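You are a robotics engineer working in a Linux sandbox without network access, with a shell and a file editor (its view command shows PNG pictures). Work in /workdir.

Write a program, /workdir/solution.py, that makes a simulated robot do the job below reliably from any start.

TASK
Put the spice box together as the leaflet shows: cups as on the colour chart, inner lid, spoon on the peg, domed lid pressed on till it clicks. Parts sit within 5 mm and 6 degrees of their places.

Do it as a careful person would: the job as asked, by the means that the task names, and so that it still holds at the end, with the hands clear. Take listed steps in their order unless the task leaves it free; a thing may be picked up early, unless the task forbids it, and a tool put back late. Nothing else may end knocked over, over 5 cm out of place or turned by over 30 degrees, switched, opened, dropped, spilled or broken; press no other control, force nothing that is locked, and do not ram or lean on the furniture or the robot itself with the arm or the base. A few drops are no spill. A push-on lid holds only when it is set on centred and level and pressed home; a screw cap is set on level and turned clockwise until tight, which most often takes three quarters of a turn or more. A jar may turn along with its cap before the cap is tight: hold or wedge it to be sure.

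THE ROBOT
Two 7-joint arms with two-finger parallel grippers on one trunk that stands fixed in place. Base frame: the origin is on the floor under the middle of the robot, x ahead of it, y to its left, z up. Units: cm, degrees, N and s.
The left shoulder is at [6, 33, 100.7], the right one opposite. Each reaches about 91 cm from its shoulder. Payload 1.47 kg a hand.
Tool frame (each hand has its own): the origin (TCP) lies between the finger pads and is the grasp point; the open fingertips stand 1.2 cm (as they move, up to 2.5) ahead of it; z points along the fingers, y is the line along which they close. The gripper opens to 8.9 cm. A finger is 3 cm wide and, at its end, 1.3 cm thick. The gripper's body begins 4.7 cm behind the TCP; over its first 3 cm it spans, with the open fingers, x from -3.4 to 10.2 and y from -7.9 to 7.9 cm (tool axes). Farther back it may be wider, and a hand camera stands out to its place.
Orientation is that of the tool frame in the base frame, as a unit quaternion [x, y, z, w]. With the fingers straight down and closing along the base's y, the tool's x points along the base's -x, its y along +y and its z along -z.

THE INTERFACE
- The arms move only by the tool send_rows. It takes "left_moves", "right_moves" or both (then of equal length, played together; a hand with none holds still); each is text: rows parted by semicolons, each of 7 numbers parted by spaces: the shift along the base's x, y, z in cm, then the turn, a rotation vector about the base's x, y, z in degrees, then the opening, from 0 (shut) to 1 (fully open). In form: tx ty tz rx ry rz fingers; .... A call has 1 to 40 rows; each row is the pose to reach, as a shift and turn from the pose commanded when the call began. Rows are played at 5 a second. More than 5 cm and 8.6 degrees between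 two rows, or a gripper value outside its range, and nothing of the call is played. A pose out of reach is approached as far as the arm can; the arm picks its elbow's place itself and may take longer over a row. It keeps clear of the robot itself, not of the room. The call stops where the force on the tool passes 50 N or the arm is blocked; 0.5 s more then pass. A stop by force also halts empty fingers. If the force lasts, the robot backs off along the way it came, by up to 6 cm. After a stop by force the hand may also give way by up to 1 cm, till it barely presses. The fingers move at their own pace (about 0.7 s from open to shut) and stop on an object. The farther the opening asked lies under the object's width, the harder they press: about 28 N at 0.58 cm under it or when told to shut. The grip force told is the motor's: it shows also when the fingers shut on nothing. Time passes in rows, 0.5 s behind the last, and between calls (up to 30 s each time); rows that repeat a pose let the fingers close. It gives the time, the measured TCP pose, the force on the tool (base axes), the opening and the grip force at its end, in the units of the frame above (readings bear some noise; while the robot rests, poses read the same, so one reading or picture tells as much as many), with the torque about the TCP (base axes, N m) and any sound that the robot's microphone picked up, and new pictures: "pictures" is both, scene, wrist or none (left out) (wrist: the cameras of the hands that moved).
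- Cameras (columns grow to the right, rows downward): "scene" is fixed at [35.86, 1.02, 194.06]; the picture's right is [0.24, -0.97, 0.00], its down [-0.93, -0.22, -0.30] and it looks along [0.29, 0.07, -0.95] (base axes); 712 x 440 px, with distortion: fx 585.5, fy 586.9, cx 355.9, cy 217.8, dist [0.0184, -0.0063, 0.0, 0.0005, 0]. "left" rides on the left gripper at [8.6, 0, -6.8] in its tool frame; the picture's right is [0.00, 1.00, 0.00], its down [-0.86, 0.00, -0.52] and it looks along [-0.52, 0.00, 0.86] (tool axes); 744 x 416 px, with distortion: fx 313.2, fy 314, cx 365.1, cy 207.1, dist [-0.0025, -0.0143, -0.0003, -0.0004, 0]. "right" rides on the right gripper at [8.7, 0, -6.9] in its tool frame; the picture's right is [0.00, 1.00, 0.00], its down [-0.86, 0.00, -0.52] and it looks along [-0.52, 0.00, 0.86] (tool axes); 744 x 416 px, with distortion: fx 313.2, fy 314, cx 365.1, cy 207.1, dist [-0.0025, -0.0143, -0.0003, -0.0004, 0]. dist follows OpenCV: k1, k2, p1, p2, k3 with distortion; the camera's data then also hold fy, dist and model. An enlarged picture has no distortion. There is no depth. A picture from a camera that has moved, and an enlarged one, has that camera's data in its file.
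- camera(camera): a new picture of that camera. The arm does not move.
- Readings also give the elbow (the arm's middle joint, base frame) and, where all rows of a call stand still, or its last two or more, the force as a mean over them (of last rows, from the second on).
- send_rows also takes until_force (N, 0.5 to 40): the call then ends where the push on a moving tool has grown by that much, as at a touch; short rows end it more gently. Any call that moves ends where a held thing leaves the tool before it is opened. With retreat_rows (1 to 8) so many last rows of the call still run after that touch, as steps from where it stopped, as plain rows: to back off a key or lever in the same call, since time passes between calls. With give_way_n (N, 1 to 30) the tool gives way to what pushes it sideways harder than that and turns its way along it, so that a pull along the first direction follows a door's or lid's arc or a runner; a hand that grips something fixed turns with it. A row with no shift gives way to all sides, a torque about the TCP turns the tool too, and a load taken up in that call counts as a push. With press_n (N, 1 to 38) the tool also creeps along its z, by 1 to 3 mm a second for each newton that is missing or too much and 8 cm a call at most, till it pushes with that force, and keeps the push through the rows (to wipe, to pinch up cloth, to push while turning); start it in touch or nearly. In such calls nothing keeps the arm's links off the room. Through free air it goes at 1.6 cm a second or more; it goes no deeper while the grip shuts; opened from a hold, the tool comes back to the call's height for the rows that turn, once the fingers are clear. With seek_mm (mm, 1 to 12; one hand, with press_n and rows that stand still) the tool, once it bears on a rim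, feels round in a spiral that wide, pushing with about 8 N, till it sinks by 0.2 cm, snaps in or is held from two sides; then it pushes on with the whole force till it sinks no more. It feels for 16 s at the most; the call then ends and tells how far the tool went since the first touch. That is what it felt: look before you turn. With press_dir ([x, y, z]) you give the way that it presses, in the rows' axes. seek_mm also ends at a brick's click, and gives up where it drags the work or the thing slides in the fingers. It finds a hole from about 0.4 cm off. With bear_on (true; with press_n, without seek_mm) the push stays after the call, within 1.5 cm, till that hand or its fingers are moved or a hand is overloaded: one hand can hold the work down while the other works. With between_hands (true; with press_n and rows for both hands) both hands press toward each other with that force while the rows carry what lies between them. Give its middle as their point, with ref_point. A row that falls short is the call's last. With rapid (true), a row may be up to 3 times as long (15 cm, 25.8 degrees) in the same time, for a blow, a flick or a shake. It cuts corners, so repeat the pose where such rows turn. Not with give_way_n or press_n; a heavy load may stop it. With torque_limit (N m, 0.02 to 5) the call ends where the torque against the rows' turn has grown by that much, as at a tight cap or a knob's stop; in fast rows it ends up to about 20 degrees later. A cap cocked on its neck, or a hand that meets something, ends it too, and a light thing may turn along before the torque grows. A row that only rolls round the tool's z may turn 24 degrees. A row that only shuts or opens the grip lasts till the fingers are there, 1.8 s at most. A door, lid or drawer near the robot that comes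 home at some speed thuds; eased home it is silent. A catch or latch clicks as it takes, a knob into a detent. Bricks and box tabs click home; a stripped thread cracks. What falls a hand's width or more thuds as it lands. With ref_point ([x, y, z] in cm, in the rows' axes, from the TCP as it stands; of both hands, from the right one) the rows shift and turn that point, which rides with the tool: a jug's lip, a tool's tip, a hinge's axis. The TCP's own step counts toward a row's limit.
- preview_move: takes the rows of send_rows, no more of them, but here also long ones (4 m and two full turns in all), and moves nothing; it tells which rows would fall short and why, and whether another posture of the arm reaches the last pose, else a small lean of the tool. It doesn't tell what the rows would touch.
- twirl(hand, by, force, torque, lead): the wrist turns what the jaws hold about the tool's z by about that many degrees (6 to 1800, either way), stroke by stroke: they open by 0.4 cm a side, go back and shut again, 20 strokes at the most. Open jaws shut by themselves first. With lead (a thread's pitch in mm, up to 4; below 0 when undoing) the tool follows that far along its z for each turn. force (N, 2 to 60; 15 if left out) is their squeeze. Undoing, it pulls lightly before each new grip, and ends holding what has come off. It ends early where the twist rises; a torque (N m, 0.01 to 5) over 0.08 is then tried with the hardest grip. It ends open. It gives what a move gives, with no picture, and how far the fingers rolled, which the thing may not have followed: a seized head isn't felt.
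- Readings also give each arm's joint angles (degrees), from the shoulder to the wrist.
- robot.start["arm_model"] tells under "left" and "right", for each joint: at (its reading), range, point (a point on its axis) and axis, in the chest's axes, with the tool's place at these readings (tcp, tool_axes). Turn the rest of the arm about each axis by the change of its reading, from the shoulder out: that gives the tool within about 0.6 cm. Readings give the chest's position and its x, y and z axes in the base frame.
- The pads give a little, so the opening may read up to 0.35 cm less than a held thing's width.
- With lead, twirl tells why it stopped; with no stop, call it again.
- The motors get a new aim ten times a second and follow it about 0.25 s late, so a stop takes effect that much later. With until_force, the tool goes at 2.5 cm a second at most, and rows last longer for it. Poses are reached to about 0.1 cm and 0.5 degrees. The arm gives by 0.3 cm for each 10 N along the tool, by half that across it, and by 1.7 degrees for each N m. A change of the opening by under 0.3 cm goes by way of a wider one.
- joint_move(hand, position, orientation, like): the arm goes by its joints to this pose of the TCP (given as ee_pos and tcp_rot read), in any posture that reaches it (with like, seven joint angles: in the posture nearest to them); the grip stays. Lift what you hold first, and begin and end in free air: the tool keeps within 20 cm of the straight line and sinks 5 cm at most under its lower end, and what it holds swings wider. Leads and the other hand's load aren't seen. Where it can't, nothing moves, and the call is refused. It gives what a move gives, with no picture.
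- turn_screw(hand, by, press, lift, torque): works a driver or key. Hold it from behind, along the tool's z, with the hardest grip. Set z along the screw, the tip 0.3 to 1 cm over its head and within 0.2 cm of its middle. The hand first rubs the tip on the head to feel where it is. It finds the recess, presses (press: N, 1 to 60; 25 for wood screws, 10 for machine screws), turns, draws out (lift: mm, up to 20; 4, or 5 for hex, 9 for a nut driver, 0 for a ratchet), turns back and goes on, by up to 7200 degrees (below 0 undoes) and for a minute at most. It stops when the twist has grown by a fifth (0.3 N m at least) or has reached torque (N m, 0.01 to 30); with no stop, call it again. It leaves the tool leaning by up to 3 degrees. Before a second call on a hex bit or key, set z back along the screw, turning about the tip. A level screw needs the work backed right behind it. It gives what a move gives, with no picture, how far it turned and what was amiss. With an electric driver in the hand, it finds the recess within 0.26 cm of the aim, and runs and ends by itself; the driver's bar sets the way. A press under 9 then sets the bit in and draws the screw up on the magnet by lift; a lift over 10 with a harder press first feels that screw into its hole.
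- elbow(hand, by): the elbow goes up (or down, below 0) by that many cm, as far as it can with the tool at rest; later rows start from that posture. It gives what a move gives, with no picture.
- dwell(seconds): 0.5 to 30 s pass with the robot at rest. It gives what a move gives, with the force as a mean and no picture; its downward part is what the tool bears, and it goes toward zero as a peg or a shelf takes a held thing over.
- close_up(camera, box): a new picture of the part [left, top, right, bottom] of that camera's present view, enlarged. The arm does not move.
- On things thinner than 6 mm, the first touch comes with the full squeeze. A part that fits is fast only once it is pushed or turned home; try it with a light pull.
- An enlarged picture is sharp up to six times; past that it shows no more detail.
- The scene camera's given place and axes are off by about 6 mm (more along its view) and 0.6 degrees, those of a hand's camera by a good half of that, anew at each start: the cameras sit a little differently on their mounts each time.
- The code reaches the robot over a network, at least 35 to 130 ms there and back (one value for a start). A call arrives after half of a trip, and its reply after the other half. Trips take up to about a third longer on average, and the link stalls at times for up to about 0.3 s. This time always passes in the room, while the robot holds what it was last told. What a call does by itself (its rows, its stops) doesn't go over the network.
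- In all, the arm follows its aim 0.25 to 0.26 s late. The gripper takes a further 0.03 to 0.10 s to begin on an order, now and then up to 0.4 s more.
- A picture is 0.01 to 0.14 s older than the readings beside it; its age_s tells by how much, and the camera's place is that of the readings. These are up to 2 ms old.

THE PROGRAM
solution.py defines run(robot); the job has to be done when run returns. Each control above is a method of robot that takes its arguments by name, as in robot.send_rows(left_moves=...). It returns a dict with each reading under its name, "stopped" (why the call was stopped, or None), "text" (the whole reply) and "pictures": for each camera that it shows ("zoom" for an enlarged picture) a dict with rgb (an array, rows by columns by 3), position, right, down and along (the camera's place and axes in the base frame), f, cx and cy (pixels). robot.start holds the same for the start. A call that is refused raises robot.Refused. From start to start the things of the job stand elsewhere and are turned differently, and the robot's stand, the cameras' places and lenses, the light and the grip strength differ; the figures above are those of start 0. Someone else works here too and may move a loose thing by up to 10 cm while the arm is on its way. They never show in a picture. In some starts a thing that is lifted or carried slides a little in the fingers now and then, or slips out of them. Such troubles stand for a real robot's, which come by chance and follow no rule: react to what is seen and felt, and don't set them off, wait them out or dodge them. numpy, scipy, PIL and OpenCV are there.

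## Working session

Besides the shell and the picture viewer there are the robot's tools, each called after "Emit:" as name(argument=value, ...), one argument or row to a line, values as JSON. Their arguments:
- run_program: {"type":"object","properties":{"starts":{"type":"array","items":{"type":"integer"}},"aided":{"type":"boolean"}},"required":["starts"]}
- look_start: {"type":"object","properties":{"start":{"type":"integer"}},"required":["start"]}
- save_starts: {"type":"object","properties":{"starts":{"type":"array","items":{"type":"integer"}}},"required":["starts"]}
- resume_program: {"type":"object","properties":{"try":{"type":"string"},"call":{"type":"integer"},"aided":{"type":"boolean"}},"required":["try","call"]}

Start 0 reads:
time: 0.0
left_ee_pos: [33.11, 62.51, 105.08]
left_tcp_rot: [0.0, 1.0, 0.0, 0.0]
left_contact_force: [0.4, 0.1, 0.3]
left_wrist_torque: [-0.01, 0.0, 0.0]
left_gripper_width: 8.89
left_finger_force: 0.0
left_joint angles: [-55.9, -15.4, 7.4, 119.0, 2.0, 76.4, 130.7]
left_elbow: [4.71, 30.54, 130.08]
right_ee_pos: [43.07, -16.98, 106.1]
right_tcp_rot: [0.001, 1.0, 0.0, 0.001]
right_contact_force: [-0.5, 0.7, 0.6]
right_wrist_torque: [0.01, 0.01, 0.0]
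right_gripper_width: 8.89
right_finger_force: 0.1
right_joint angles: [84.4, -25.1, -49.6, 116.0, -19.1, 81.3, -139.4]
right_elbow: [9.11, -42.68, 128.43]
chest position: [0.0, 0.01, 100.71]
chest axes: [[1.0, -0.0004, 0.0], [0.0004, 1.0, 0.0], [0.0, 0.0, 1.0]]
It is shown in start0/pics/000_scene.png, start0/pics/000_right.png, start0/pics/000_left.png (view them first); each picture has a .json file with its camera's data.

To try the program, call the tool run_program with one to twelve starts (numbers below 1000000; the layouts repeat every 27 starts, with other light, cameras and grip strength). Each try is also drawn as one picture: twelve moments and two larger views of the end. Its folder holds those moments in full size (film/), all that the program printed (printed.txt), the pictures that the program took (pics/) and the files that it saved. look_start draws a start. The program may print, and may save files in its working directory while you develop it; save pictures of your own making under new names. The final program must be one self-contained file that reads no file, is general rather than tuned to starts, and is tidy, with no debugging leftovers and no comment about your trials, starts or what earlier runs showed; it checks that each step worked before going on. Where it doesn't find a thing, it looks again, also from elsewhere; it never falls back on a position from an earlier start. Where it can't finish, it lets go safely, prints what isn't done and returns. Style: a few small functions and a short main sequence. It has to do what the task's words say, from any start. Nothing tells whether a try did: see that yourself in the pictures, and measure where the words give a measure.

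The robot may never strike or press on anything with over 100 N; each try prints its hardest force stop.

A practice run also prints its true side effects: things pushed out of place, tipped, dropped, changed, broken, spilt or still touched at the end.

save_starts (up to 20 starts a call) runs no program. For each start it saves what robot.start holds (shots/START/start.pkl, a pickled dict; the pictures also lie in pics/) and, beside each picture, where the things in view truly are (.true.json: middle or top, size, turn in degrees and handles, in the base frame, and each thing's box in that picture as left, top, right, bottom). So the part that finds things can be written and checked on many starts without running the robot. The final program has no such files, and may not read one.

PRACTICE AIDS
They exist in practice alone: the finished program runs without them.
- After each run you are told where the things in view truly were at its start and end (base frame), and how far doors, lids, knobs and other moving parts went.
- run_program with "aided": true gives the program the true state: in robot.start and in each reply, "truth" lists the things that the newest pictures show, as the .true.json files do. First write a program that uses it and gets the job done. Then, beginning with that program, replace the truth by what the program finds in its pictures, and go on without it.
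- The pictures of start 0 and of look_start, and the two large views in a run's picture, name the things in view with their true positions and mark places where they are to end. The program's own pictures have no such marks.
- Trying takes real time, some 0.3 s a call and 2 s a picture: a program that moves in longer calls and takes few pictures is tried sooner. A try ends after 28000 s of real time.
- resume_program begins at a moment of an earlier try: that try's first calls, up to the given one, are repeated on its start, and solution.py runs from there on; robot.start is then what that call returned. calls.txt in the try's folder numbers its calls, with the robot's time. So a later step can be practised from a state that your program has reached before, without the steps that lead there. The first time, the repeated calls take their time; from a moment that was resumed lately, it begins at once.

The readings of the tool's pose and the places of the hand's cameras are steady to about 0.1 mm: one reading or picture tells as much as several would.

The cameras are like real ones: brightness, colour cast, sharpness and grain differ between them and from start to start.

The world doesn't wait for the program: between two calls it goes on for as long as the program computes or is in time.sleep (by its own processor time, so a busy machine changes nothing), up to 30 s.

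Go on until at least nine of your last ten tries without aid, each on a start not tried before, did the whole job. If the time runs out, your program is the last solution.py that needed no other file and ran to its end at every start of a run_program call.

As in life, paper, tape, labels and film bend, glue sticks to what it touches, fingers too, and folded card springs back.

```bash
cd /workdir; ls -laR . | head -50; cat start0/pics/*.json; nproc; free -g; python3 -V
```

```text
.:
total 16
drwxr-xr-x  4 agent agent 4096 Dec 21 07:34 .
drwxr-xr-x 22 root  root  4096 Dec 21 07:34 ..
drwxr-xr-x  2 agent agent 4096 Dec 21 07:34 pics
drwxr-xr-x  3 agent agent 4096 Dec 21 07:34 start0

./pics:
total 8
drwxr-xr-x 2 agent agent 4096 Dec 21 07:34 .
drwxr-xr-x 4 agent agent 4096 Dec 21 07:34 ..

./start0:
total 12
drwxr-xr-x 3 agent agent 4096 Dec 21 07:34 .
drwxr-xr-x 4 agent agent 4096 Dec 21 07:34 ..
drwxr-xr-x 2 agent agent 4096 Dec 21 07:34 pics

./start0/pics:
total 1136
drwxr-xr-x 2 agent agent   4096 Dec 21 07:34 .
drwxr-xr-x 3 agent agent   4096 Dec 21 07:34 ..
-rw-r--r-- 1 agent agent    274 Jan  1  1970 000_left.json
-rw-r--r-- 1 agent agent 344413 Jan  1  1970 000_left.png
-rw-r--r-- 1 agent agent    277 Jan  1  1970 000_right.json
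-rw-r--r-- 1 agent agent 382376 Jan  1  1970 000_right.png
-rw-r--r-- 1 agent agent    266 Jan  1  1970 000_scene.json
-rw-r--r-- 1 agent agent 409470 Jan  1  1970 000_scene.png
{"position": [24.57, 62.6, 111.97], "right": [0.0013, 1.0, -0.0005], "down": [0.8554, -0.0009, 0.5181], "along": [0.5181, -0.001, -0.8554], "f": 313.2, "cx": 365.1, "cy": 207.1, "fy": 314.0, "dist": [-0.0025, -0.0143, -0.0003, -0.0004, 0], "model": "radial", "age_s": 0.044}{"position": [34.45, -17.02, 112.98], "right": [0.0021, 1.0, -0.0005], "down": [0.8546, -0.0016, 0.5193], "along": [0.5193, -0.0015, -0.8546], "f": 313.2, "cx": 365.1, "cy": 207.1, "fy": 314.0, "dist": [-0.0025, -0.0143, -0.0003, -0.0004, 0], "model": "radial", "age_s": 0.034}{"position": [35.86, 1.02, 194.06], "right": [0.2353, -0.9719, 0.0], "down": [-0.928, -0.2247, -0.2973], "along": [0.289, 0.07, -0.9548], "f": 585.5, "cx": 355.9, "cy": 217.8, "fy": 586.9, "dist": [0.0184, -0.0063, 0.0, 0.0005, 0], "model": "radial", "age_s": 0.033}2
               total        used        free      shared  buff/cache   available
Mem:               3           0           3           0           0           3
Swap:              0           0           0
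Python 3.13.15
```

View /workdir/start0/pics/000_scene.png

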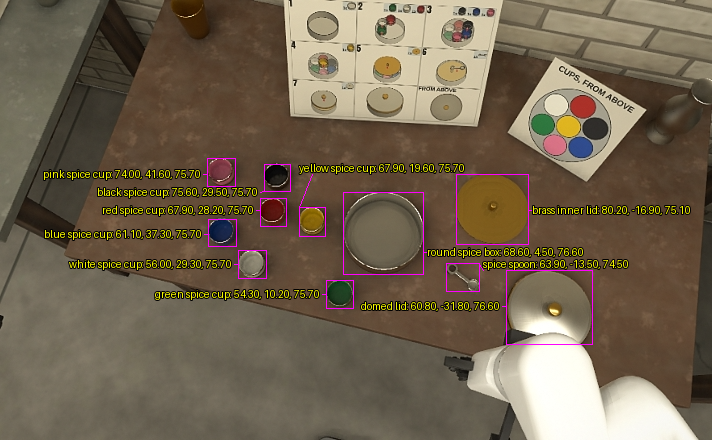

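View /workdir/start0/pics/000_right.png

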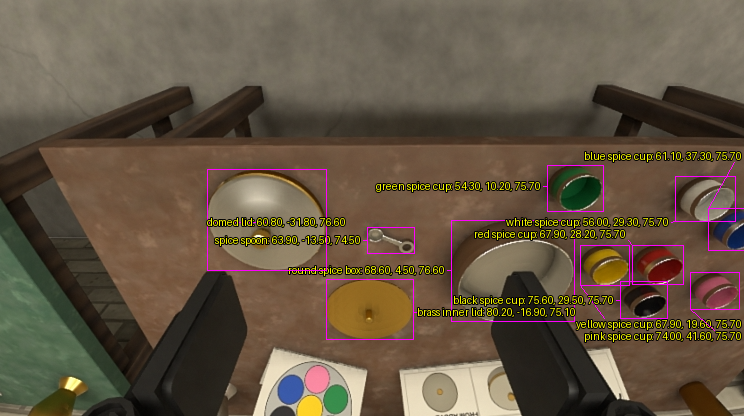

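View /workdir/start0/pics/000_left.png

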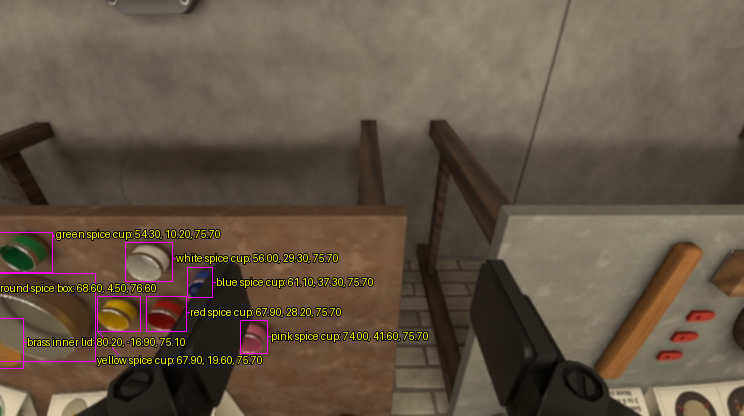

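Emit:
save_starts(
  starts=[0,1,2,3,4,5,6,7,8,9,10,11,12,13,14,15,16,17,18,19],
)

```text
shots/0: start.pkl, pics/000_scene.true.json, pics/000_right.true.json, pics/000_left.true.json
shots/1: start.pkl, pics/000_scene.true.json, pics/000_right.true.json, pics/000_left.true.json
shots/2: start.pkl, pics/000_scene.true.json, pics/000_right.true.json, pics/000_left.true.json
shots/3: start.pkl, pics/000_scene.true.json, pics/000_right.true.json, pics/000_left.true.json
shots/4: start.pkl, pics/000_scene.true.json, pics/000_right.true.json, pics/000_left.true.json
shots/5: start.pkl, pics/000_scene.true.json, pics/000_right.true.json, pics/000_left.true.json
shots/6: start.pkl, pics/000_scene.true.json, pics/000_right.true.json, pics/000_left.true.json
shots/7: start.pkl, pics/000_scene.true.json, pics/000_right.true.json, pics/000_left.true.json
shots/8: start.pkl, pics/000_scene.true.json, pics/000_right.true.json, pics/000_left.true.json
shots/9: start.pkl, pics/000_scene.true.json, pics/000_right.true.json, pics/000_left.true.json
shots/10: start.pkl, pics/000_scene.true.json, pics/000_right.true.json, pics/000_left.true.json
shots/11: start.pkl, pics/000_scene.true.json, pics/000_right.true.json, pics/000_left.true.json
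shots/12: start.pkl, pics/000_scene.true.json, pics/000_right.true.json, pics/000_left.true.json
shots/13: start.pkl, pics/000_scene.true.json, pics/000_right.true.json, pics/000_left.true.json
shots/14: start.pkl, pics/000_scene.true.json, pics/000_right.true.json, pics/000_left.true.json
shots/15: start.pkl, pics/000_scene.true.json, pics/000_right.true.json, pics/000_left.true.json
shots/16: start.pkl, pics/000_scene.true.json, pics/000_right.true.json, pics/000_left.true.json
shots/17: start.pkl, pics/000_scene.true.json, pics/000_right.true.json, pics/000_left.true.json
shots/18: start.pkl, pics/000_scene.true.json, pics/000_right.true.json, pics/000_left.true.json
shots/19: start.pkl, pics/000_scene.true.json, pics/000_right.true.json, pics/000_left.true.json
```

Emit:
save_starts(
  starts=[20,21,22,23,24,25,26,27,28,29,30,31,32,33,34,35,36,37,38,39],
)

```text
shots/20: start.pkl, pics/000_scene.true.json, pics/000_right.true.json, pics/000_left.true.json
shots/21: start.pkl, pics/000_scene.true.json, pics/000_right.true.json, pics/000_left.true.json
shots/22: start.pkl, pics/000_scene.true.json, pics/000_right.true.json, pics/000_left.true.json
shots/23: start.pkl, pics/000_scene.true.json, pics/000_right.true.json, pics/000_left.true.json
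shots/24: start.pkl, pics/000_scene.true.json, pics/000_right.true.json, pics/000_left.true.json
shots/25: start.pkl, pics/000_scene.true.json, pics/000_right.true.json, pics/000_left.true.json
shots/26: start.pkl, pics/000_scene.true.json, pics/000_right.true.json, pics/000_left.true.json
shots/27: start.pkl, pics/000_scene.true.json, pics/000_right.true.json, pics/000_left.true.json
shots/28: start.pkl, pics/000_scene.true.json, pics/000_right.true.json, pics/000_left.true.json
shots/29: start.pkl, pics/000_scene.true.json, pics/000_right.true.json, pics/000_left.true.json
shots/30: start.pkl, pics/000_scene.true.json, pics/000_right.true.json, pics/000_left.true.json
shots/31: start.pkl, pics/000_scene.true.json, pics/000_right.true.json, pics/000_left.true.json
shots/32: start.pkl, pics/000_scene.true.json, pics/000_right.true.json, pics/000_left.true.json
shots/33: start.pkl, pics/000_scene.true.json, pics/000_right.true.json, pics/000_left.true.json
shots/34: start.pkl, pics/000_scene.true.json, pics/000_right.true.json, pics/000_left.true.json
shots/35: start.pkl, pics/000_scene.true.json, pics/000_right.true.json, pics/000_left.true.json
shots/36: start.pkl, pics/000_scene.true.json, pics/000_right.true.json, pics/000_left.true.json
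shots/37: start.pkl, pics/000_scene.true.json, pics/000_right.true.json, pics/000_left.true.json
shots/38: start.pkl, pics/000_scene.true.json, pics/000_right.true.json, pics/000_left.true.json
shots/39: start.pkl, pics/000_scene.true.json, pics/000_right.true.json, pics/000_left.true.json
```

```bash
cd /workdir; ls shots/0 shots/0/pics; cat shots/0/pics/000_scene.true.json; echo; python3 -c "
import pickle
d=pickle.load(open('shots/0/start.pkl','rb'))
for k,v in d.items():
    if k=='pictures':
        for c,p in v.items(): print(c,{a:(b.shape if a=='rgb' else b) for a,b in p.items()})
    else: print(k,repr(v))
"; pip list 2>/dev/null
```

```text
shots/0:
pics
start.pkl

shots/0/pics:
000_left.json
000_left.png
000_left.true.json
000_right.json
000_right.png
000_right.true.json
000_scene.json
000_scene.png
000_scene.true.json
{"time_s": 0.0, "things": [{"name": "round spice box", "centre": [68.6, 4.5, 76.6], "size": [16.5, 16.5, 5.2], "yaw": -103.0, "tilt": 0, "foot_top_z": [74.0, 79.2], "box": [343, 192, 423, 274]}, {"name": "yellow spice cup", "centre": [67.9, 19.6, 75.7], "size": [5.2, 5.2, 3.4], "yaw": -93.0, "tilt": 0, "foot_top_z": [74.0, 77.4], "box": [299, 207, 325, 236]}, {"name": "red spice cup", "centre": [67.9, 28.2, 75.7], "size": [5.2, 5.2, 3.4], "yaw": -75.0, "tilt": 0, "foot_top_z": [74.0, 77.4], "box": [260, 198, 286, 226]}, {"name": "white spice cup", "centre": [56.0, 29.3, 75.7], "size": [5.2, 5.2, 3.4], "yaw": -67.0, "tilt": 0, "foot_top_z": [74.0, 77.4], "box": [238, 250, 266, 278]}, {"name": "green spice cup", "centre": [54.3, 10.2, 75.7], "size": [5.2, 5.2, 3.4], "yaw": -86.0, "tilt": 0, "foot_top_z": [74.0, 77.4], "box": [326, 280, 353, 308]}, {"name": "pink spice cup", "centre": [74.0, 41.6, 75.7], "size": [5.2, 5.2, 3.4], "yaw": -73.0, "tilt":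 0, "foot_top_z": [74.0, 77.4], "box": [207, 158, 235, 186]}, {"name": "blue spice cup", "centre": [61.1, 37.3, 75.7], "size": [5.2, 5.2, 3.4], "yaw": -81.0, "tilt": 0, "foot_top_z": [74.0, 77.4], "box": [208, 219, 236, 246]}, {"name": "black spice cup", "centre": [75.6, 29.5, 75.7], "size": [5.2, 5.2, 3.4], "yaw": -92.0, "tilt": 0, "foot_top_z": [74.0, 77.4], "box": [264, 164, 290, 191]}, {"name": "brass inner lid", "centre": [80.2, -16.9, 75.1], "size": [15.6, 15.6, 2.3], "yaw": -95.0, "tilt": 0, "foot_top_z": [74.0, 76.3], "box": [456, 174, 528, 244]}, {"name": "spice spoon", "centre": [63.9, -13.5, 74.5], "size": [7.8, 2.4, 0.9], "yaw": -116.0, "tilt": 0, "foot_top_z": [74.0, 74.9], "box": [446, 263, 479, 291]}, {"name": "domed lid", "centre": [60.8, -31.8, 76.6], "size": [17.2, 17.2, 5.3], "yaw": -90.0, "tilt": 0, "foot_top_z": [74.0, 79.3], "box": [506, 270, 592, 344]}]}
stopped None
text 'time: 0.0\nleft_ee_pos: [33.11, 62.51, 105.08]\nleft_tcp_rot: [0.0, 1.0, 0.0, 0.0]\nleft_contact_force: [0.4, 0.1, 0.3]\nleft_wrist_torque: [-0.01, 0.0, 0.0]\nleft_gripper_width: 8.89\nleft_finger_force: 0.0\nleft_joint angles: [-55.9, -15.4, 7.4, 119.0, 2.0, 76.4, 130.7]\nleft_elbow: [4.71, 30.54, 130.08]\nright_ee_pos: [43.07, -16.98, 106.1]\nright_tcp_rot: [0.001, 1.0, 0.0, 0.001]\nright_contact_force: [-0.5, 0.7, 0.6]\nright_wrist_torque: [0.01, 0.01, 0.0]\nright_gripper_width: 8.89\nright_finger_force: 0.1\nright_joint angles: [84.4, -25.1, -49.6, 116.0, -19.1, 81.3, -139.4]\nright_elbow: [9.11, -42.68, 128.43]\nchest position: [0.0, 0.01, 100.71]\nchest axes: [[1.0, -0.0004, 0.0], [0.0004, 1.0, 0.0], [0.0, 0.0, 1.0]]'
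time 0.0
left_ee_pos [33.11, 62.51, 105.08]
left_tcp_rot [0.0, 1.0, 0.0, 0.0]
left_contact_force [0.4, 0.1, 0.3]
left_wrist_torque [-0.01, 0.0, 0.0]
left_gripper_width 8.89
left_finger_force 0.0
left_joint angles [-55.9, -15.4, 7.4, 119.0, 2.0, 76.4, 130.7]
left_elbow [4.71, 30.54, 130.08]
right_ee_pos [43.07, -16.98, 106.1]
right_tcp_rot [0.001, 1.0, 0.0, 0.001]
right_contact_force [-0.5, 0.7, 0.6]
right_wrist_torque [0.01, 0.01, 0.0]
right_gripper_width 8.89
right_finger_force 0.1
right_joint angles [84.4, -25.1, -49.6, 116.0, -19.1, 81.3, -139.4]
right_elbow [9.11, -42.68, 128.43]
chest position [0.0, 0.01, 100.71]
chest axes [[1.0, -0.0004, 0.0], [0.0004, 1.0, 0.0], [0.0, 0.0, 1.0]]
scene {'position': array([ 35.86,   1.02, 194.06]), 'right': array([ 0.2353, -0.9719,  0.    ]), 'down': array([-0.928 , -0.2247, -0.2973]), 'along': array([ 0.289 ,  0.07  , -0.9548]), 'f': 585.5, 'cx': 355.9, 'cy': 217.8, 'fy': 586.9, 'dist': array([ 0.0184, -0.0063,  0.    ,  0.0005,  0.    ]), 'model': 'radial', 'age_s': 0.033, 'rgb': (440, 712, 3)}
right {'position': array([ 34.45, -17.02, 112.98]), 'right': array([ 2.1e-03,  1.0e+00, -5.0e-04]), 'down': array([ 0.8546, -0.0016,  0.5193]), 'along': array([ 0.5193, -0.0015, -0.8546]), 'f': 313.2, 'cx': 365.1, 'cy': 207.1, 'fy': 314.0, 'dist': array([-0.0025, -0.0143, -0.0003, -0.0004,  0.    ]), 'model': 'radial', 'age_s': 0.034, 'rgb': (416, 744, 3)}
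left {'position': array([ 24.57,  62.6 , 111.97]), 'right': array([ 1.3e-03,  1.0e+00, -5.0e-04]), 'down': array([ 0.8554, -0.0009,  0.5181]), 'along': array([ 0.5181, -0.001 , -0.8554]), 'f': 313.2, 'cx': 365.1, 'cy': 207.1, 'fy': 314.0, 'dist': array([-0.0025, -0.0143, -0.0003, -0.0004,  0.    ]), 'model': 'radial', 'age_s': 0.044, 'rgb': (416, 744, 3)}
arm_model {'left': {'at': [-55.93, -15.43, 7.39, 118.95, 2.01, 76.37, 130.72], 'range': [[-175.0, 175.0], [-116.0, 118.0], [-175.0, 175.0], [-3.0, 181.0], [-175.0, 175.0], [-95.0, 178.0], [-175.0, 175.0]], 'point': [[6.0, 33.0, 0.0], [6.0, 33.0, 0.0], [1.63, 26.54, 28.24], [5.0, 30.32, 29.63], [28.11, 56.75, 29.08], [28.11, 56.75, 29.08], [33.07, 62.51, 19.38]], 'axis': [[0.0, 0.0, -1.0], [-0.8284, 0.5602, 0.0], [0.1491, 0.2204, -0.964], [-0.752, 0.6582, 0.0342], [-0.634, -0.7365, 0.2358], [-0.7579, 0.6524, 0.0001], [0.0001, 0.0, 1.0]], 'slides': [False, False, False, False, False, False, False], 'tcp': [33.07, 62.51, 4.4], 'tool_axes': [[-1.0, 0.0, 0.0001], [0.0, 1.0, 0.0], [-0.0001, 0.0, -1.0]]}, 'right': {'at': [84.39, -25.1, -49.63, 116.01, -19.14, 81.32, -139.37], 'range': [[-175.0, 175.0], [-116.0, 118.0], [-175.0, 175.0], [-3.0, 181.0], [-175.0, 175.0], [-95.0, 178.0], [-175.0, 175.0]], 'point': [[6.0, -33.0, 0.0], [6.0, -33.0, 0.0], [4.79, -45.37, 26.53], [9.07, -42.7, 27.98], [37.27, -21.89, 30.08], [37.27, -21.89, 30.08], [43.06, -16.95, 20.38]], 'axis': [[0.0, 0.0, 1.0], [-0.9952, 0.0977, 0.0], [-0.0414, -0.4222, 0.9055], [-0.5773, 0.7499, 0.3232], [0.7511, 0.6429, -0.1501], [-0.6504, 0.7596, -0.001], [0.0012, -0.0002, -1.0]], 'slides': [False, False, False, False, False, False, False], 'tcp': [43.08, -16.95, 5.4], 'tool_axes': [[-1.0, 0.001, -0.0012], [0.001, 1.0, -0.0002], [0.0012, -0.0002, -1.0]]}}
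```

```bash
cd /workdir; python3 -c "
import cv2, numpy as np, scipy, PIL
print(cv2.__version__, np.__version__, scipy.__version__)
for k in range(0,40,6):
    ims=[]
    for s in range(k,k+6):
        if s>=40: ims.append(np.zeros((440,712,3),np.uint8)); continue
        im=cv2.imread(f'shots/{s}/pics/000_scene.png'); im=cv2.resize(im,(712,440)); cv2.putText(im,str(s),(5,25),0,0.9,(0,255,255),2); ims.append(im)
    cv2.imwrite(f'pics/m{k}.png',np.vstack([np.hstack(ims[i:i+2]) for i in (0,2,4)]))
import json,pickle
for s in range(40):
    t=json.load(open(f'shots/{s}/pics/000_scene.true.json'))['things']
    d=pickle.load(open(f'shots/{s}/start.pkl','rb'))
    print(s,d['pictures']['scene']['rgb'].shape,d['pictures']['left']['rgb'].shape,d['pictures']['scene']['position'],d['left_ee_pos'],d['right_ee_pos'],d['chest position'])
    for x in t:
        if 'cup' not in x['name']: print('    ',x['name'],x['centre'],x['size'],x['yaw'],x['foot_top_z'])
    print('    ',[(x['name'].split()[0],x['centre'][:2]) for x in t if 'cup' in x['name']], set(tuple(x['size']) for x in t if 'cup' in x['name']))
" | head -200
```

```text
4.12.0 2.3.5 1.16.1
0 (440, 712, 3) (416, 744, 3) [ 35.86   1.02 194.06] [33.11, 62.51, 105.08] [43.07, -16.98, 106.1] [0.0, 0.01, 100.71]
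     round spice box [68.6, 4.5, 76.6] [16.5, 16.5, 5.2] -103.0 [74.0, 79.2]
     brass inner lid [80.2, -16.9, 75.1] [15.6, 15.6, 2.3] -95.0 [74.0, 76.3]
     spice spoon [63.9, -13.5, 74.5] [7.8, 2.4, 0.9] -116.0 [74.0, 74.9]
     domed lid [60.8, -31.8, 76.6] [17.2, 17.2, 5.3] -90.0 [74.0, 79.3]
     [('yellow', [67.9, 19.6]), ('red', [67.9, 28.2]), ('white', [56.0, 29.3]), ('green', [54.3, 10.2]), ('pink', [74.0, 41.6]), ('blue', [61.1, 37.3]), ('black', [75.6, 29.5])] {(5.2, 5.2, 3.4)}
1 (440, 712, 3) (416, 744, 3) [ 39.41 -69.04 170.05] [31.99, 63.44, 109.23] [45.31, -9.43, 101.44] [0.01, -0.0, 100.7]
     round spice box [66.7, 5.4, 76.6] [16.5, 16.5, 5.2] -80.0 [74.0, 79.2]
     brass inner lid [83.8, -19.5, 75.1] [15.6, 15.6, 2.3] -87.0 [74.0, 76.3]
     spice spoon [52.5, -6.6, 74.5] [7.8, 2.4, 0.9] -82.0 [74.0, 74.9]
     domed lid [61.6, -26.2, 76.6] [17.2, 17.2, 5.3] -92.0 [74.0, 79.3]
     [('yellow', [68.2, 19.6]), ('red', [69.5, 29.8]), ('white', [59.4, 29.0]), ('green', [56.8, 20.6]), ('pink', [75.8, 39.0]), ('blue', [60.7, 37.8]), ('black', [84.1, 19.1])] {(5.2, 5.2, 3.4)}
2 (440, 712, 3) (416, 744, 3) [ 43.74 -47.39 168.9 ] [40.77, 21.88, 109.2] [43.33, -16.23, 102.86] [0.01, 0.0, 100.68]
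     round spice box [66.7, 3.9, 76.6] [16.5, 16.5, 5.2] -103.0 [74.0, 79.2]
     brass inner lid [81.4, -19.5, 75.1] [15.6, 15.6, 2.3] -70.0 [74.0, 76.3]
     spice spoon [56.1, -12.9, 74.5] [7.8, 2.4, 0.9] -80.0 [74.0, 74.9]
     domed lid [60.5, -28.2, 76.6] [17.2, 17.2, 5.3] -83.0 [74.0, 79.3]
     [('yellow', [67.1, 20.1]), ('red', [69.6, 29.2]), ('white', [58.3, 28.2]), ('green', [57.1, 19.7]), ('pink', [66.4, 37.8]), ('blue', [55.7, 41.2]), ('black', [76.9, 19.5])] {(5.2, 5.2, 3.4)}
3 (440, 712, 3) (416, 744, 3) [ 40.15  71.21 153.01] [43.05, 24.47, 106.01] [43.89, -14.62, 101.29] [0.01, 0.01, 100.69]
     round spice box [70.1, 4.3, 76.6] [16.5, 16.5, 5.2] -109.0 [74.0, 79.2]
     brass inner lid [79.3, -16.6, 75.1] [15.6, 15.6, 2.3] -86.0 [74.0, 76.3]
     spice spoon [54.8, -12.5, 74.5] [7.8, 2.4, 0.9] -92.0 [74.0, 74.9]
     domed lid [60.8, -31.3, 76.6] [17.2, 17.2, 5.3] -85.0 [74.0, 79.3]
     [('yellow', [66.3, 19.4]), ('red', [70.0, 30.8]), ('white', [61.4, 29.6]), ('green', [57.0, 21.0]), ('pink', [68.4, 39.3]), ('blue', [55.4, 39.4]), ('black', [80.3, 23.7])] {(5.2, 5.2, 3.4)}
4 (440, 712, 3) (416, 744, 3) [ 28.8  -75.95 141.13] [41.87, 19.79, 101.52] [45.05, -10.54, 103.97] [0.01, -0.01, 100.68]
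     round spice box [70.4, 3.2, 76.6] [16.5, 16.5, 5.2] -100.0 [74.0, 79.2]
     brass inner lid [77.1, -16.8, 75.1] [15.6, 15.6, 2.3] -89.0 [74.0, 76.3]
     spice spoon [59.7, -14.1, 74.5] [7.8, 2.4, 0.9] -58.0 [74.0, 74.9]
     domed lid [67.2, -34.5, 76.6] [17.2, 17.2, 5.3] -87.0 [74.0, 79.3]
     [('yellow', [55.1, 10.6]), ('red', [69.8, 19.5]), ('white', [68.9, 28.9]), ('green', [58.0, 24.4]), ('pink', [78.2, 36.2]), ('blue', [64.7, 43.5]), ('black', [77.4, 22.2])] {(5.2, 5.2, 3.4)}
5 (440, 712, 3) (416, 744, 3) [ 33.53  60.5  158.84] [47.11, 27.0, 98.57] [44.13, -13.93, 100.75] [-0.0, 0.0, 100.7]
     round spice box [64.6, 5.5, 76.6] [16.5, 16.5, 5.2] -111.0 [74.0, 79.2]
     brass inner lid [84.0, -16.2, 75.1] [15.6, 15.6, 2.3] -86.0 [74.0, 76.3]
     spice spoon [64.6, -13.6, 74.5] [7.8, 2.4, 0.9] -120.0 [74.0, 74.9]
     domed lid [60.4, -30.0, 76.6] [17.2, 17.2, 5.3] -92.0 [74.0, 79.3]
     [('yellow', [66.4, 20.9]), ('red', [67.6, 28.1]), ('white', [54.6, 30.2]), ('green', [56.6, 20.7]), ('pink', [76.9, 36.7]), ('blue', [67.2, 39.6]), ('black', [90.3, 15.8])] {(5.2, 5.2, 3.4)}
6 (440, 712, 3) (416, 744, 3) [  39.76 -109.31  163.34] [46.41, 27.53, 100.5] [44.43, -12.9, 102.65] [0.0, -0.01, 100.7]
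     round spice box [65.8, 6.1, 76.6] [16.5, 16.5, 5.2] -89.0 [74.0, 79.2]
     brass inner lid [79.3, -18.5, 75.1] [15.6, 15.6, 2.3] -89.0 [74.0, 76.3]
     spice spoon [56.4, -11.0, 74.5] [7.8, 2.4, 0.9] -57.0 [74.0, 74.9]
     domed lid [60.6, -28.1, 76.6] [17.2, 17.2, 5.3] -87.0 [74.0, 79.3]
     [('yellow', [68.0, 19.2]), ('red', [68.3, 29.6]), ('white', [56.0, 30.0]), ('green', [58.2, 22.4]), ('pink', [70.8, 40.6]), ('blue', [62.1, 38.4]), ('black', [81.7, 23.3])] {(5.2, 5.2, 3.4)}
7 (440, 712, 3) (416, 744, 3) [ 22.9  -48.16 183.91] [32.14, 63.37, 99.28] [38.11, -56.91, 108.51] [0.01, 0.0, 100.7]
     round spice box [64.3, 4.6, 76.6] [16.5, 16.5, 5.2] -70.0 [74.0, 79.2]
     brass inner lid [79.7, -17.7, 75.1] [15.6, 15.6, 2.3] -85.0 [74.0, 76.3]
     spice spoon [63.5, -12.3, 74.5] [7.8, 2.4, 0.9] -82.0 [74.0, 74.9]
     domed lid [59.9, -27.4, 76.6] [17.2, 17.2, 5.3] -86.0 [74.0, 79.3]
     [('yellow', [67.8, 20.4]), ('red', [68.2, 28.5]), ('white', [55.7, 29.6]), ('green', [58.7, 19.9]), ('pink', [78.6, 36.9]), ('blue', [64.4, 38.4]), ('black', [76.0, 25.0])] {(5.2, 5.2, 3.4)}
8 (440, 712, 3) (416, 744, 3) [ 18.82  78.79 181.64] [48.76, 27.76, 100.25] [43.51, -15.79, 101.72] [0.01, 0.01, 100.69]
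     round spice box [68.0, 5.4, 76.6] [16.5, 16.5, 5.2] -88.0 [74.0, 79.2]
     brass inner lid [82.1, -19.7, 75.1] [15.6, 15.6, 2.3] -99.0 [74.0, 76.3]
     spice spoon [68.7, -12.6, 74.5] [7.8, 2.4, 0.9] -63.0 [74.0, 74.9]
     domed lid [59.5, -33.1, 76.6] [17.2, 17.2, 5.3] -88.0 [74.0, 79.3]
     [('yellow', [69.0, 18.4]), ('red', [69.5, 27.2]), ('white', [58.6, 28.8]), ('green', [54.0, 20.7]), ('pink', [78.4, 34.3]), ('blue', [60.7, 37.5]), ('black', [82.4, 17.5])] {(5.2, 5.2, 3.4)}
9 (440, 712, 3) (416, 744, 3) [ 38.63 -67.3  159.02] [49.24, 29.28, 100.31] [44.36, -13.18, 101.59] [-0.01, 0.0, 100.71]
     round spice box [72.5, 6.2, 76.6] [16.5, 16.5, 5.2] -91.0 [74.0, 79.2]
     brass inner lid [80.6, -17.2, 75.1] [15.6, 15.6, 2.3] -75.0 [74.0, 76.3]
     spice spoon [58.5, -13.7, 74.5] [7.8, 2.4, 0.9] -71.0 [74.0, 74.9]
     domed lid [61.4, -29.0, 76.6] [17.2, 17.2, 5.3] -91.0 [74.0, 79.3]
     [('yellow', [58.7, 9.9]), ('red', [69.5, 23.1]), ('white', [57.4, 29.4]), ('green', [55.5, 18.6]), ('pink', [66.1, 39.1]), ('blue', [58.2, 40.7]), ('black', [87.4, 18.3])] {(5.2, 5.2, 3.4)}
10 (440, 712, 3) (416, 744, 3) [ 16.95  67.24 170.83] [31.89, 63.57, 107.03] [43.96, -14.41, 103.84] [-0.0, 0.0, 100.69]
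     round spice box [68.1, 5.5, 76.6] [16.5, 16.5, 5.2] -97.0 [74.0, 79.2]
     brass inner lid [78.5, -17.0, 75.1] [15.6, 15.6, 2.3] -90.0 [74.0, 76.3]
     spice spoon [66.5, -9.6, 74.5] [7.8, 2.4, 0.9] -82.0 [74.0, 74.9]
     domed lid [60.7, -26.4, 76.6] [17.2, 17.2, 5.3] -88.0 [74.0, 79.3]
     [('yellow', [68.9, 22.1]), ('red', [67.0, 29.5]), ('white', [55.0, 29.8]), ('green', [54.5, 19.9]), ('pink', [71.9, 40.7]), ('blue', [64.6, 38.0]), ('black', [81.2, 26.3])] {(5.2, 5.2, 3.4)}
11 (440, 712, 3) (416, 744, 3) [ 28.15  74.28 138.57] [39.15, 24.63, 106.15] [38.07, -9.21, 106.48] [0.0, -0.01, 100.69]
     round spice box [69.5, 4.5, 76.6] [16.5, 16.5, 5.2] -104.0 [74.0, 79.2]
     brass inner lid [78.6, -15.1, 75.1] [15.6, 15.6, 2.3] -92.0 [74.0, 76.3]
     spice spoon [56.2, -14.2, 74.5] [7.8, 2.4, 0.9] -117.0 [74.0, 74.9]
     domed lid [61.1, -32.9, 76.6] [17.2, 17.2, 5.3] -94.0 [74.0, 79.3]
     [('yellow', [68.6, 19.9]), ('red', [66.3, 28.0]), ('white', [56.4, 30.0]), ('green', [57.1, 20.0]), ('pink', [74.4, 37.5]), ('blue', [63.0, 42.7]), ('black', [76.6, 29.1])] {(5.2, 5.2, 3.4)}
12 (440, 712, 3) (416, 744, 3) [ 42.32 -57.15 165.13] [39.54, 24.02, 109.18] [43.47, -15.87, 102.25] [0.0, 0.0, 100.71]
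     round spice box [66.3, 7.1, 76.6] [16.5, 16.5, 5.2] -80.0 [74.0, 79.2]
     brass inner lid [80.3, -13.9, 75.1] [15.6, 15.6, 2.3] -93.0 [74.0, 76.3]
     spice spoon [58.0, -11.1, 74.5] [7.8, 2.4, 0.9] -96.0 [74.0, 74.9]
     domed lid [60.4, -27.0, 76.6] [17.2, 17.2, 5.3] -91.0 [74.0, 79.3]
     [('yellow', [66.9, 21.5]), ('red', [68.9, 29.1]), ('white', [58.0, 30.0]), ('green', [59.2, 21.3]), ('pink', [70.9, 38.6]), ('blue', [58.9, 38.5]), ('black', [80.0, 28.8])] {(5.2, 5.2, 3.4)}
13 (440, 712, 3) (416, 744, 3) [  6.06  70.57 207.57] [32.07, 63.4, 103.48] [44.74, -11.86, 104.94] [0.01, 0.01, 100.69]
     round spice box [65.0, 2.9, 76.6] [16.5, 16.5, 5.2] -97.0 [74.0, 79.2]
     brass inner lid [80.9, -17.0, 75.1] [15.6, 15.6, 2.3] -83.0 [74.0, 76.3]
     spice spoon [52.7, -13.0, 74.5] [7.8, 2.4, 0.9] -90.0 [74.0, 74.9]
     domed lid [61.3, -28.3, 76.6] [17.2, 17.2, 5.3] -88.0 [74.0, 79.3]
     [('yellow', [67.2, 17.6]), ('red', [68.8, 29.6]), ('white', [57.8, 30.2]), ('green', [55.6, 19.1]), ('pink', [71.4, 41.8]), ('blue', [59.9, 42.3]), ('black', [83.2, 17.2])] {(5.2, 5.2, 3.4)}
14 (440, 712, 3) (416, 744, 3) [ 42.92 -67.14 158.  ] [38.49, 25.72, 107.32] [38.4, -7.7, 108.72] [0.0, -0.0, 100.69]
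     round spice box [69.3, 3.8, 76.6] [16.5, 16.5, 5.2] -95.0 [74.0, 79.2]
     brass inner lid [81.6, -20.4, 75.1] [15.6, 15.6, 2.3] -106.0 [74.0, 76.3]
     spice spoon [57.1, -12.1, 74.5] [7.8, 2.4, 0.9] -62.0 [74.0, 74.9]
     domed lid [60.4, -28.6, 76.6] [17.2, 17.2, 5.3] -91.0 [74.0, 79.3]
     [('yellow', [69.0, 18.2]), ('red', [67.6, 29.6]), ('white', [54.8, 29.7]), ('green', [56.7, 19.4]), ('pink', [68.3, 38.4]), ('blue', [60.0, 42.6]), ('black', [87.1, 15.5])] {(5.2, 5.2, 3.4)}
15 (440, 712, 3) (416, 744, 3) [ 51.22 -70.3  154.92] [45.95, 23.16, 104.47] [37.82, -10.16, 108.51] [-0.01, 0.03, 100.69]
     round spice box [71.7, 6.0, 76.6] [16.5, 16.5, 5.2] -83.0 [74.0, 79.2]
     brass inner lid [79.7, -19.6, 75.1] [15.6, 15.6, 2.3] -99.0 [74.0, 76.3]
     spice spoon [56.3, -5.3, 74.5] [7.8, 2.4, 0.9] -97.0 [74.0, 74.9]
     domed lid [61.5, -29.5, 76.6] [17.2, 17.2, 5.3] -89.0 [74.0, 79.3]
     [('yellow', [66.6, 20.3]), ('red', [68.3, 30.5]), ('white', [56.5, 30.3]), ('green', [57.7, 12.7]), ('pink', [70.3, 41.8]), ('blue', [56.0, 42.2]), ('black', [84.2, 24.5])] {(5.2, 5.2, 3.4)}
16 (440, 712, 3) (416, 744, 3) [ -7.05  90.08 219.22] [46.56, 20.97, 99.08] [43.39, -16.13, 104.03] [-0.01, 0.0, 100.71]
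     round spice box [71.1, 3.6, 76.6] [16.5, 16.5, 5.2] -67.0 [74.0, 79.2]
     brass inner lid [79.4, -21.7, 75.1] [15.6, 15.6, 2.3] -94.0 [74.0, 76.3]
     spice spoon [57.4, -3.2, 74.5] [7.8, 2.4, 0.9] -92.0 [74.0, 74.9]
     domed lid [60.5, -30.0, 76.6] [17.2, 17.2, 5.3] -92.0 [74.0, 79.3]
     [('yellow', [67.0, 21.1]), ('red', [66.7, 29.3]), ('white', [56.0, 30.0]), ('green', [55.7, 11.8]), ('pink', [69.8, 38.8]), ('blue', [61.0, 41.9]), ('black', [81.3, 25.5])] {(5.2, 5.2, 3.4)}
17 (440, 712, 3) (416, 744, 3) [ 36.12 -86.04 128.24] [46.27, 24.68, 101.12] [44.36, -13.26, 102.17] [-0.01, 0.01, 100.7]
     round spice box [67.9, 6.5, 76.6] [16.5, 16.5, 5.2] -84.0 [74.0, 79.2]
     brass inner lid [79.5, -16.8, 75.1] [15.6, 15.6, 2.3] -93.0 [74.0, 76.3]
     spice spoon [60.4, -15.5, 74.5] [7.8, 2.4, 0.9] -111.0 [74.0, 74.9]
     domed lid [59.8, -30.6, 76.6] [17.2, 17.2, 5.3] -89.0 [74.0, 79.3]
     [('yellow', [68.3, 22.4]), ('red', [66.2, 30.6]), ('white', [58.0, 29.3]), ('green', [59.0, 20.9]), ('pink', [74.2, 40.5]), ('blue', [54.8, 41.0]), ('black', [80.6, 26.8])] {(5.2, 5.2, 3.4)}
18 (440, 712, 3) (416, 744, 3) [ 34.31  62.76 159.07] [39.54, 24.03, 106.26] [45.21, -9.91, 104.96] [-0.02, 0.0, 100.7]
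     round spice box [70.9, 6.7, 76.6] [16.5, 16.5, 5.2] -93.0 [74.0, 79.2]
     brass inner lid [78.0, -14.7, 75.1] [15.6, 15.6, 2.3] -97.0 [74.0, 76.3]
     spice spoon [58.0, -4.9, 74.5] [7.8, 2.4, 0.9] -107.0 [74.0, 74.9]
     domed lid [63.9, -34.0, 76.6] [17.2, 17.2, 5.3] -89.0 [74.0, 79.3]
     [('yellow', [69.8, 20.4]), ('red', [66.9, 29.4]), ('white', [55.6, 29.8]), ('green', [57.2, 22.3]), ('pink', [70.1, 40.0]), ('blue', [61.5, 39.6]), ('black', [76.4, 30.8])] {(5.2, 5.2, 3.4)}
19 (440, 712, 3) (416, 744, 3) [ -5.08 -79.78 227.95] [41.0, 21.47, 107.87] [44.82, -11.39, 102.37] [0.0, -0.01, 100.7]
     round spice box [71.4, 4.1, 76.6] [16.5, 16.5, 5.2] -64.0 [74.0, 79.2]
     brass inner lid [78.5, -17.0, 75.1] [15.6, 15.6, 2.3] -90.0 [74.0, 76.3]
     spice spoon [56.6, -9.2, 74.5] [7.8, 2.4, 0.9] -88.0 [74.0, 74.9]
     domed lid [59.9, -28.0, 76.6] [17.2, 17.2, 5.3] -94.0 [74.0, 79.3]
     [('yellow', [67.6, 21.0]), ('red', [69.0, 31.0]), ('white', [57.3, 29.9]), ('green', [54.7, 9.5]), ('pink', [77.0, 41.6]), ('blue', [58.0, 41.7]), ('black', [82.9, 22.8])] {(5.2, 5.2, 3.4)}
20 (440, 712, 3) (416, 744, 3) [ 26.11 -70.75 148.15] [32.31, 63.21, 104.43] [37.26, -12.05, 108.44] [0.01, 0.02, 100.7]
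     round spice box [70.6, 5.7, 76.6] [16.5, 16.5, 5.2] -79.0 [74.0, 79.2]
     brass inner lid [81.3, -18.5, 75.1] [15.6, 15.6, 2.3] -85.0 [74.0, 76.3]
     spice spoon [57.8, -9.6, 74.5] [7.8, 2.4, 0.9] -100.0 [74.0, 74.9]
     domed lid [60.0, -31.6, 76.6] [17.2, 17.2, 5.3] -89.0 [74.0, 79.3]
     [('yellow', [56.4, 12.1]), ('red', [69.6, 28.7]), ('white', [61.5, 27.9]), ('green', [59.9, 20.2]), ('pink', [69.3, 38.4]), ('blue', [56.9, 38.8]), ('black', [87.3, 21.9])] {(5.2, 5.2, 3.4)}
21 (440, 712, 3) (416, 744, 3) [ 51.87  59.14 167.64] [45.94, 27.25, 103.44] [62.58, -22.76, 98.63] [-0.0, 0.01, 100.7]
     round spice box [66.1, 4.0, 76.6] [16.5, 16.5, 5.2] -90.0 [74.0, 79.2]
     brass inner lid [79.2, -21.9, 75.1] [15.6, 15.6, 2.3] -92.0 [74.0, 76.3]
     spice spoon [53.5, -13.2, 74.5] [7.8, 2.4, 0.9] -109.0 [74.0, 74.9]
     domed lid [60.3, -28.5, 76.6] [17.2, 17.2, 5.3] -96.0 [74.0, 79.3]
     [('yellow', [66.9, 16.8]), ('red', [77.0, 17.9]), ('white', [66.8, 30.2]), ('green', [55.4, 18.4]), ('pink', [56.6, 29.0]), ('blue', [72.5, 42.0]), ('black', [75.4, 26.0])] {(5.2, 5.2, 3.4)}
22 (440, 712, 3) (416, 744, 3) [ 10.9  -77.67 111.79] [43.53, 29.18, 101.43] [43.38, -16.13, 101.73] [0.0, 0.0, 100.67]
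     round spice box [66.4, 6.6, 76.6] [16.5, 16.5, 5.2] -86.0 [74.0, 79.2]
     brass inner lid [78.5, -17.0, 75.1] [15.6, 15.6, 2.3] -90.0 [74.0, 76.3]
     spice spoon [60.2, -11.1, 74.5] [7.8, 2.4, 0.9] -97.0 [74.0, 74.9]
     domed lid [59.5, -30.7, 76.6] [17.2, 17.2, 5.3] -89.0 [74.0, 79.3]
     [('yellow', [80.1, 16.4]), ('red', [66.6, 27.5]), ('white', [57.0, 29.6]), ('green', [57.9, 21.6]), ('pink', [75.1, 41.8]), ('blue', [62.2, 40.7]), ('black', [76.9, 27.4])] {(5.2, 5.2, 3.4)}
23 (440, 712, 3) (416, 744, 3) [ 28.81 -71.08 195.38] [41.08, 21.33, 106.71] [43.4, -16.14, 104.76] [-0.02, -0.01, 100.7]
     round spice box [71.9, 4.2, 76.6] [16.5, 16.5, 5.2] -107.0 [74.0, 79.2]
     brass inner lid [78.5, -17.0, 75.1] [15.6, 15.6, 2.3] -90.0 [74.0, 76.3]
     spice spoon [55.5, -8.8, 74.5] [7.8, 2.4, 0.9] -86.0 [74.0, 74.9]
     domed lid [66.1, -34.5, 76.6] [17.2, 17.2, 5.3] -85.0 [74.0, 79.3]
     [('yellow', [67.8, 22.4]), ('red', [66.6, 30.1]), ('white', [57.2, 29.5]), ('green', [55.9, 10.9]), ('pink', [72.6, 39.2]), ('blue', [59.9, 38.9]), ('black', [76.4, 19.8])] {(5.2, 5.2, 3.4)}
24 (440, 712, 3) (416, 744, 3) [  2.44 -77.3  114.61] [39.68, 23.8, 106.34] [49.84, -11.06, 102.51] [-0.01, -0.01, 100.71]
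     round spice box [66.5, 7.2, 76.6] [16.5, 16.5, 5.2] -89.0 [74.0, 79.2]
     brass inner lid [78.9, -14.4, 75.1] [15.6, 15.6, 2.3] -97.0 [74.0, 76.3]
     spice spoon [61.1, -8.3, 74.5] [7.8, 2.4, 0.9] -123.0 [74.0, 74.9]
     domed lid [59.7, -26.8, 76.6] [17.2, 17.2, 5.3] -91.0 [74.0, 79.3]
     [('yellow', [67.5, 21.5]), ('red', [68.3, 30.3]), ('white', [57.9, 29.1]), ('green', [53.6, 15.0]), ('pink', [78.8, 39.8]), ('blue', [59.3, 40.6]), ('black', [76.9, 23.5])] {(5.2, 5.2, 3.4)}
25 (440, 712, 3) (416, 744, 3) [-17.78 121.64 185.88] [39.54, 24.01, 108.26] [44.79, -11.63, 104.36] [-0.01, 0.01, 100.7]
     round spice box [69.3, 6.2, 76.6] [16.5, 16.5, 5.2] -99.0 [74.0, 79.2]
     brass inner lid [79.9, -18.1, 75.1] [15.6, 15.6, 2.3] -98.0 [74.0, 76.3]
     spice spoon [56.3, -8.4, 74.5] [7.8, 2.4, 0.9] -95.0 [74.0, 74.9]
     domed lid [61.2, -27.3, 76.6] [17.2, 17.2, 5.3] -92.0 [74.0, 79.3]
     [('yellow', [69.3, 21.4]), ('red', [68.6, 30.3]), ('white', [59.4, 29.4]), ('green', [57.2, 20.9]), ('pink', [74.1, 41.9]), ('blue', [63.2, 43.1]), ('black', [81.5, 25.1])] {(5.2, 5.2, 3.4)}
26 (440, 712, 3) (416, 744, 3) [ 24.11 -65.79 152.56] [32.46, 63.04, 109.2] [38.18, -8.69, 105.86] [0.01, -0.0, 100.71]
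     round spice box [68.6, 3.4, 76.6] [16.5, 16.5, 5.2] -95.0 [74.0, 79.2]
     brass inner lid [82.0, -18.0, 75.1] [15.6, 15.6, 2.3] -111.0 [74.0, 76.3]
     spice spoon [62.9, -11.1, 74.5] [7.8, 2.4, 0.9] -105.0 [74.0, 74.9]
     domed lid [60.4, -29.4, 76.6] [17.2, 17.2, 5.3] -90.0 [74.0, 79.3]
     [('yellow', [69.3, 19.0]), ('red', [67.6, 28.9]), ('white', [56.1, 30.2]), ('green', [57.1, 19.1]), ('pink', [70.1, 37.2]), ('blue', [54.4, 38.1]), ('black', [78.4, 25.9])] {(5.2, 5.2, 3.4)}
27 (440, 712, 3) (416, 744, 3) [ 18.18 -55.9  196.01] [48.25, 22.93, 99.63] [43.12, -16.83, 107.33] [0.01, 0.01, 100.71]
     round spice box [68.6, 4.5, 76.6] [16.5, 16.5, 5.2] -103.0 [74.0, 79.2]
     brass inner lid [80.2, -16.9, 75.1] [15.6, 15.6, 2.3] -95.0 [74.0, 76.3]
     spice spoon [63.9, -13.5, 74.5] [7.8, 2.4, 0.9] -116.0 [74.0, 74.9]
     domed lid [60.8, -31.8, 76.6] [17.2, 17.2, 5.3] -90.0 [74.0, 79.3]
     [('yellow', [67.9, 19.6]), ('red', [67.9, 28.2]), ('white', [56.0, 29.3]), ('green', [54.3, 10.2]), ('pink', [74.0, 41.6]), ('blue', [61.1, 37.3]), ('black', [75.6, 29.5])] {(5.2, 5.2, 3.4)}
28 (440, 712, 3) (416, 744, 3) [   4.22 -130.24  192.17] [40.9, 21.66, 103.09] [48.74, -9.75, 102.75] [-0.01, -0.02, 100.69]
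     round spice box [66.7, 5.4, 76.6] [16.5, 16.5, 5.2] -80.0 [74.0, 79.2]
     brass inner lid [83.8, -19.5, 75.1] [15.6, 15.6, 2.3] -87.0 [74.0, 76.3]
     spice spoon [52.5, -6.6, 74.5] [7.8, 2.4, 0.9] -82.0 [74.0, 74.9]
     domed lid [61.6, -26.2, 76.6] [17.2, 17.2, 5.3] -92.0 [74.0, 79.3]
     [('yellow', [68.2, 19.6]), ('red', [69.5, 29.8]), ('white', [59.4, 29.0]), ('green', [56.8, 20.6]), ('pink', [75.8, 39.0]), ('blue', [60.7, 37.8]), ('black', [84.1, 19.1])] {(5.2, 5.2, 3.4)}
29 (440, 712, 3) (416, 744, 3) [ 48.81 -73.08 145.2 ] [54.29, 32.07, 100.58] [45.36, -9.16, 103.98] [-0.01, 0.01, 100.72]
     round spice box [66.7, 3.9, 76.6] [16.5, 16.5, 5.2] -103.0 [74.0, 79.2]
     brass inner lid [81.4, -19.5, 75.1] [15.6, 15.6, 2.3] -70.0 [74.0, 76.3]
     spice spoon [56.1, -12.9, 74.5] [7.8, 2.4, 0.9] -80.0 [74.0, 74.9]
     domed lid [60.5, -28.2, 76.6] [17.2, 17.2, 5.3] -83.0 [74.0, 79.3]
     [('yellow', [67.1, 20.1]), ('red', [69.6, 29.2]), ('white', [58.3, 28.2]), ('green', [57.1, 19.7]), ('pink', [66.4, 37.8]), ('blue', [55.7, 41.2]), ('black', [76.9, 19.5])] {(5.2, 5.2, 3.4)}
30 (440, 712, 3) (416, 744, 3) [ 48.39  63.34 163.03] [46.78, 25.8, 101.73] [44.89, -11.3, 103.69] [0.0, 0.01, 100.72]
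     round spice box [70.1, 4.3, 76.6] [16.5, 16.5, 5.2] -109.0 [74.0, 79.2]
     brass inner lid [79.3, -16.6, 75.1] [15.6, 15.6, 2.3] -86.0 [74.0, 76.3]
     spice spoon [54.8, -12.5, 74.5] [7.8, 2.4, 0.9] -92.0 [74.0, 74.9]
     domed lid [60.8, -31.3, 76.6] [17.2, 17.2, 5.3] -85.0 [74.0, 79.3]
     [('yellow', [66.3, 19.4]), ('red', [70.0, 30.8]), ('white', [61.4, 29.6]), ('green', [57.0, 21.0]), ('pink', [68.4, 39.3]), ('blue', [55.4, 39.4]), ('black', [80.3, 23.7])] {(5.2, 5.2, 3.4)}
31 (440, 712, 3) (416, 744, 3) [  8.22 -65.22 192.32] [41.42, 20.67, 102.03] [43.39, -16.12, 100.11] [-0.0, -0.02, 100.69]
     round spice box [70.4, 3.2, 76.6] [16.5, 16.5, 5.2] -100.0 [74.0, 79.2]
     brass inner lid [77.1, -16.8, 75.1] [15.6, 15.6, 2.3] -89.0 [74.0, 76.3]
     spice spoon [59.7, -14.1, 74.5] [7.8, 2.4, 0.9] -58.0 [74.0, 74.9]
     domed lid [67.2, -34.5, 76.6] [17.2, 17.2, 5.3] -87.0 [74.0, 79.3]
     [('yellow', [55.1, 10.6]), ('red', [69.8, 19.5]), ('white', [68.9, 28.9]), ('green', [58.0, 24.4]), ('pink', [78.2, 36.2]), ('blue', [64.7, 43.5]), ('black', [77.4, 22.2])] {(5.2, 5.2, 3.4)}
32 (440, 712, 3) (416, 744, 3) [ 39.6  -46.52 170.39] [38.62, 25.47, 105.41] [37.46, -11.46, 106.84] [-0.0, 0.0, 100.71]
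     round spice box [64.6, 5.5, 76.6] [16.5, 16.5, 5.2] -111.0 [74.0, 79.2]
     brass inner lid [84.0, -16.2, 75.1] [15.6, 15.6, 2.3] -86.0 [74.0, 76.3]
     spice spoon [64.6, -13.6, 74.5] [7.8, 2.4, 0.9] -120.0 [74.0, 74.9]
     domed lid [60.4, -30.0, 76.6] [17.2, 17.2, 5.3] -92.0 [74.0, 79.3]
     [('yellow', [66.4, 20.9]), ('red', [67.6, 28.1]), ('white', [54.6, 30.2]), ('green', [56.6, 20.7]), ('pink', [76.9, 36.7]), ('blue', [67.2, 39.6]), ('black', [90.3, 15.8])] {(5.2, 5.2, 3.4)}
33 (440, 712, 3) (416, 744, 3) [-20.72  63.87 228.21] [42.19, 19.01, 106.74] [44.94, -11.07, 104.58] [0.01, 0.0, 100.72]
```

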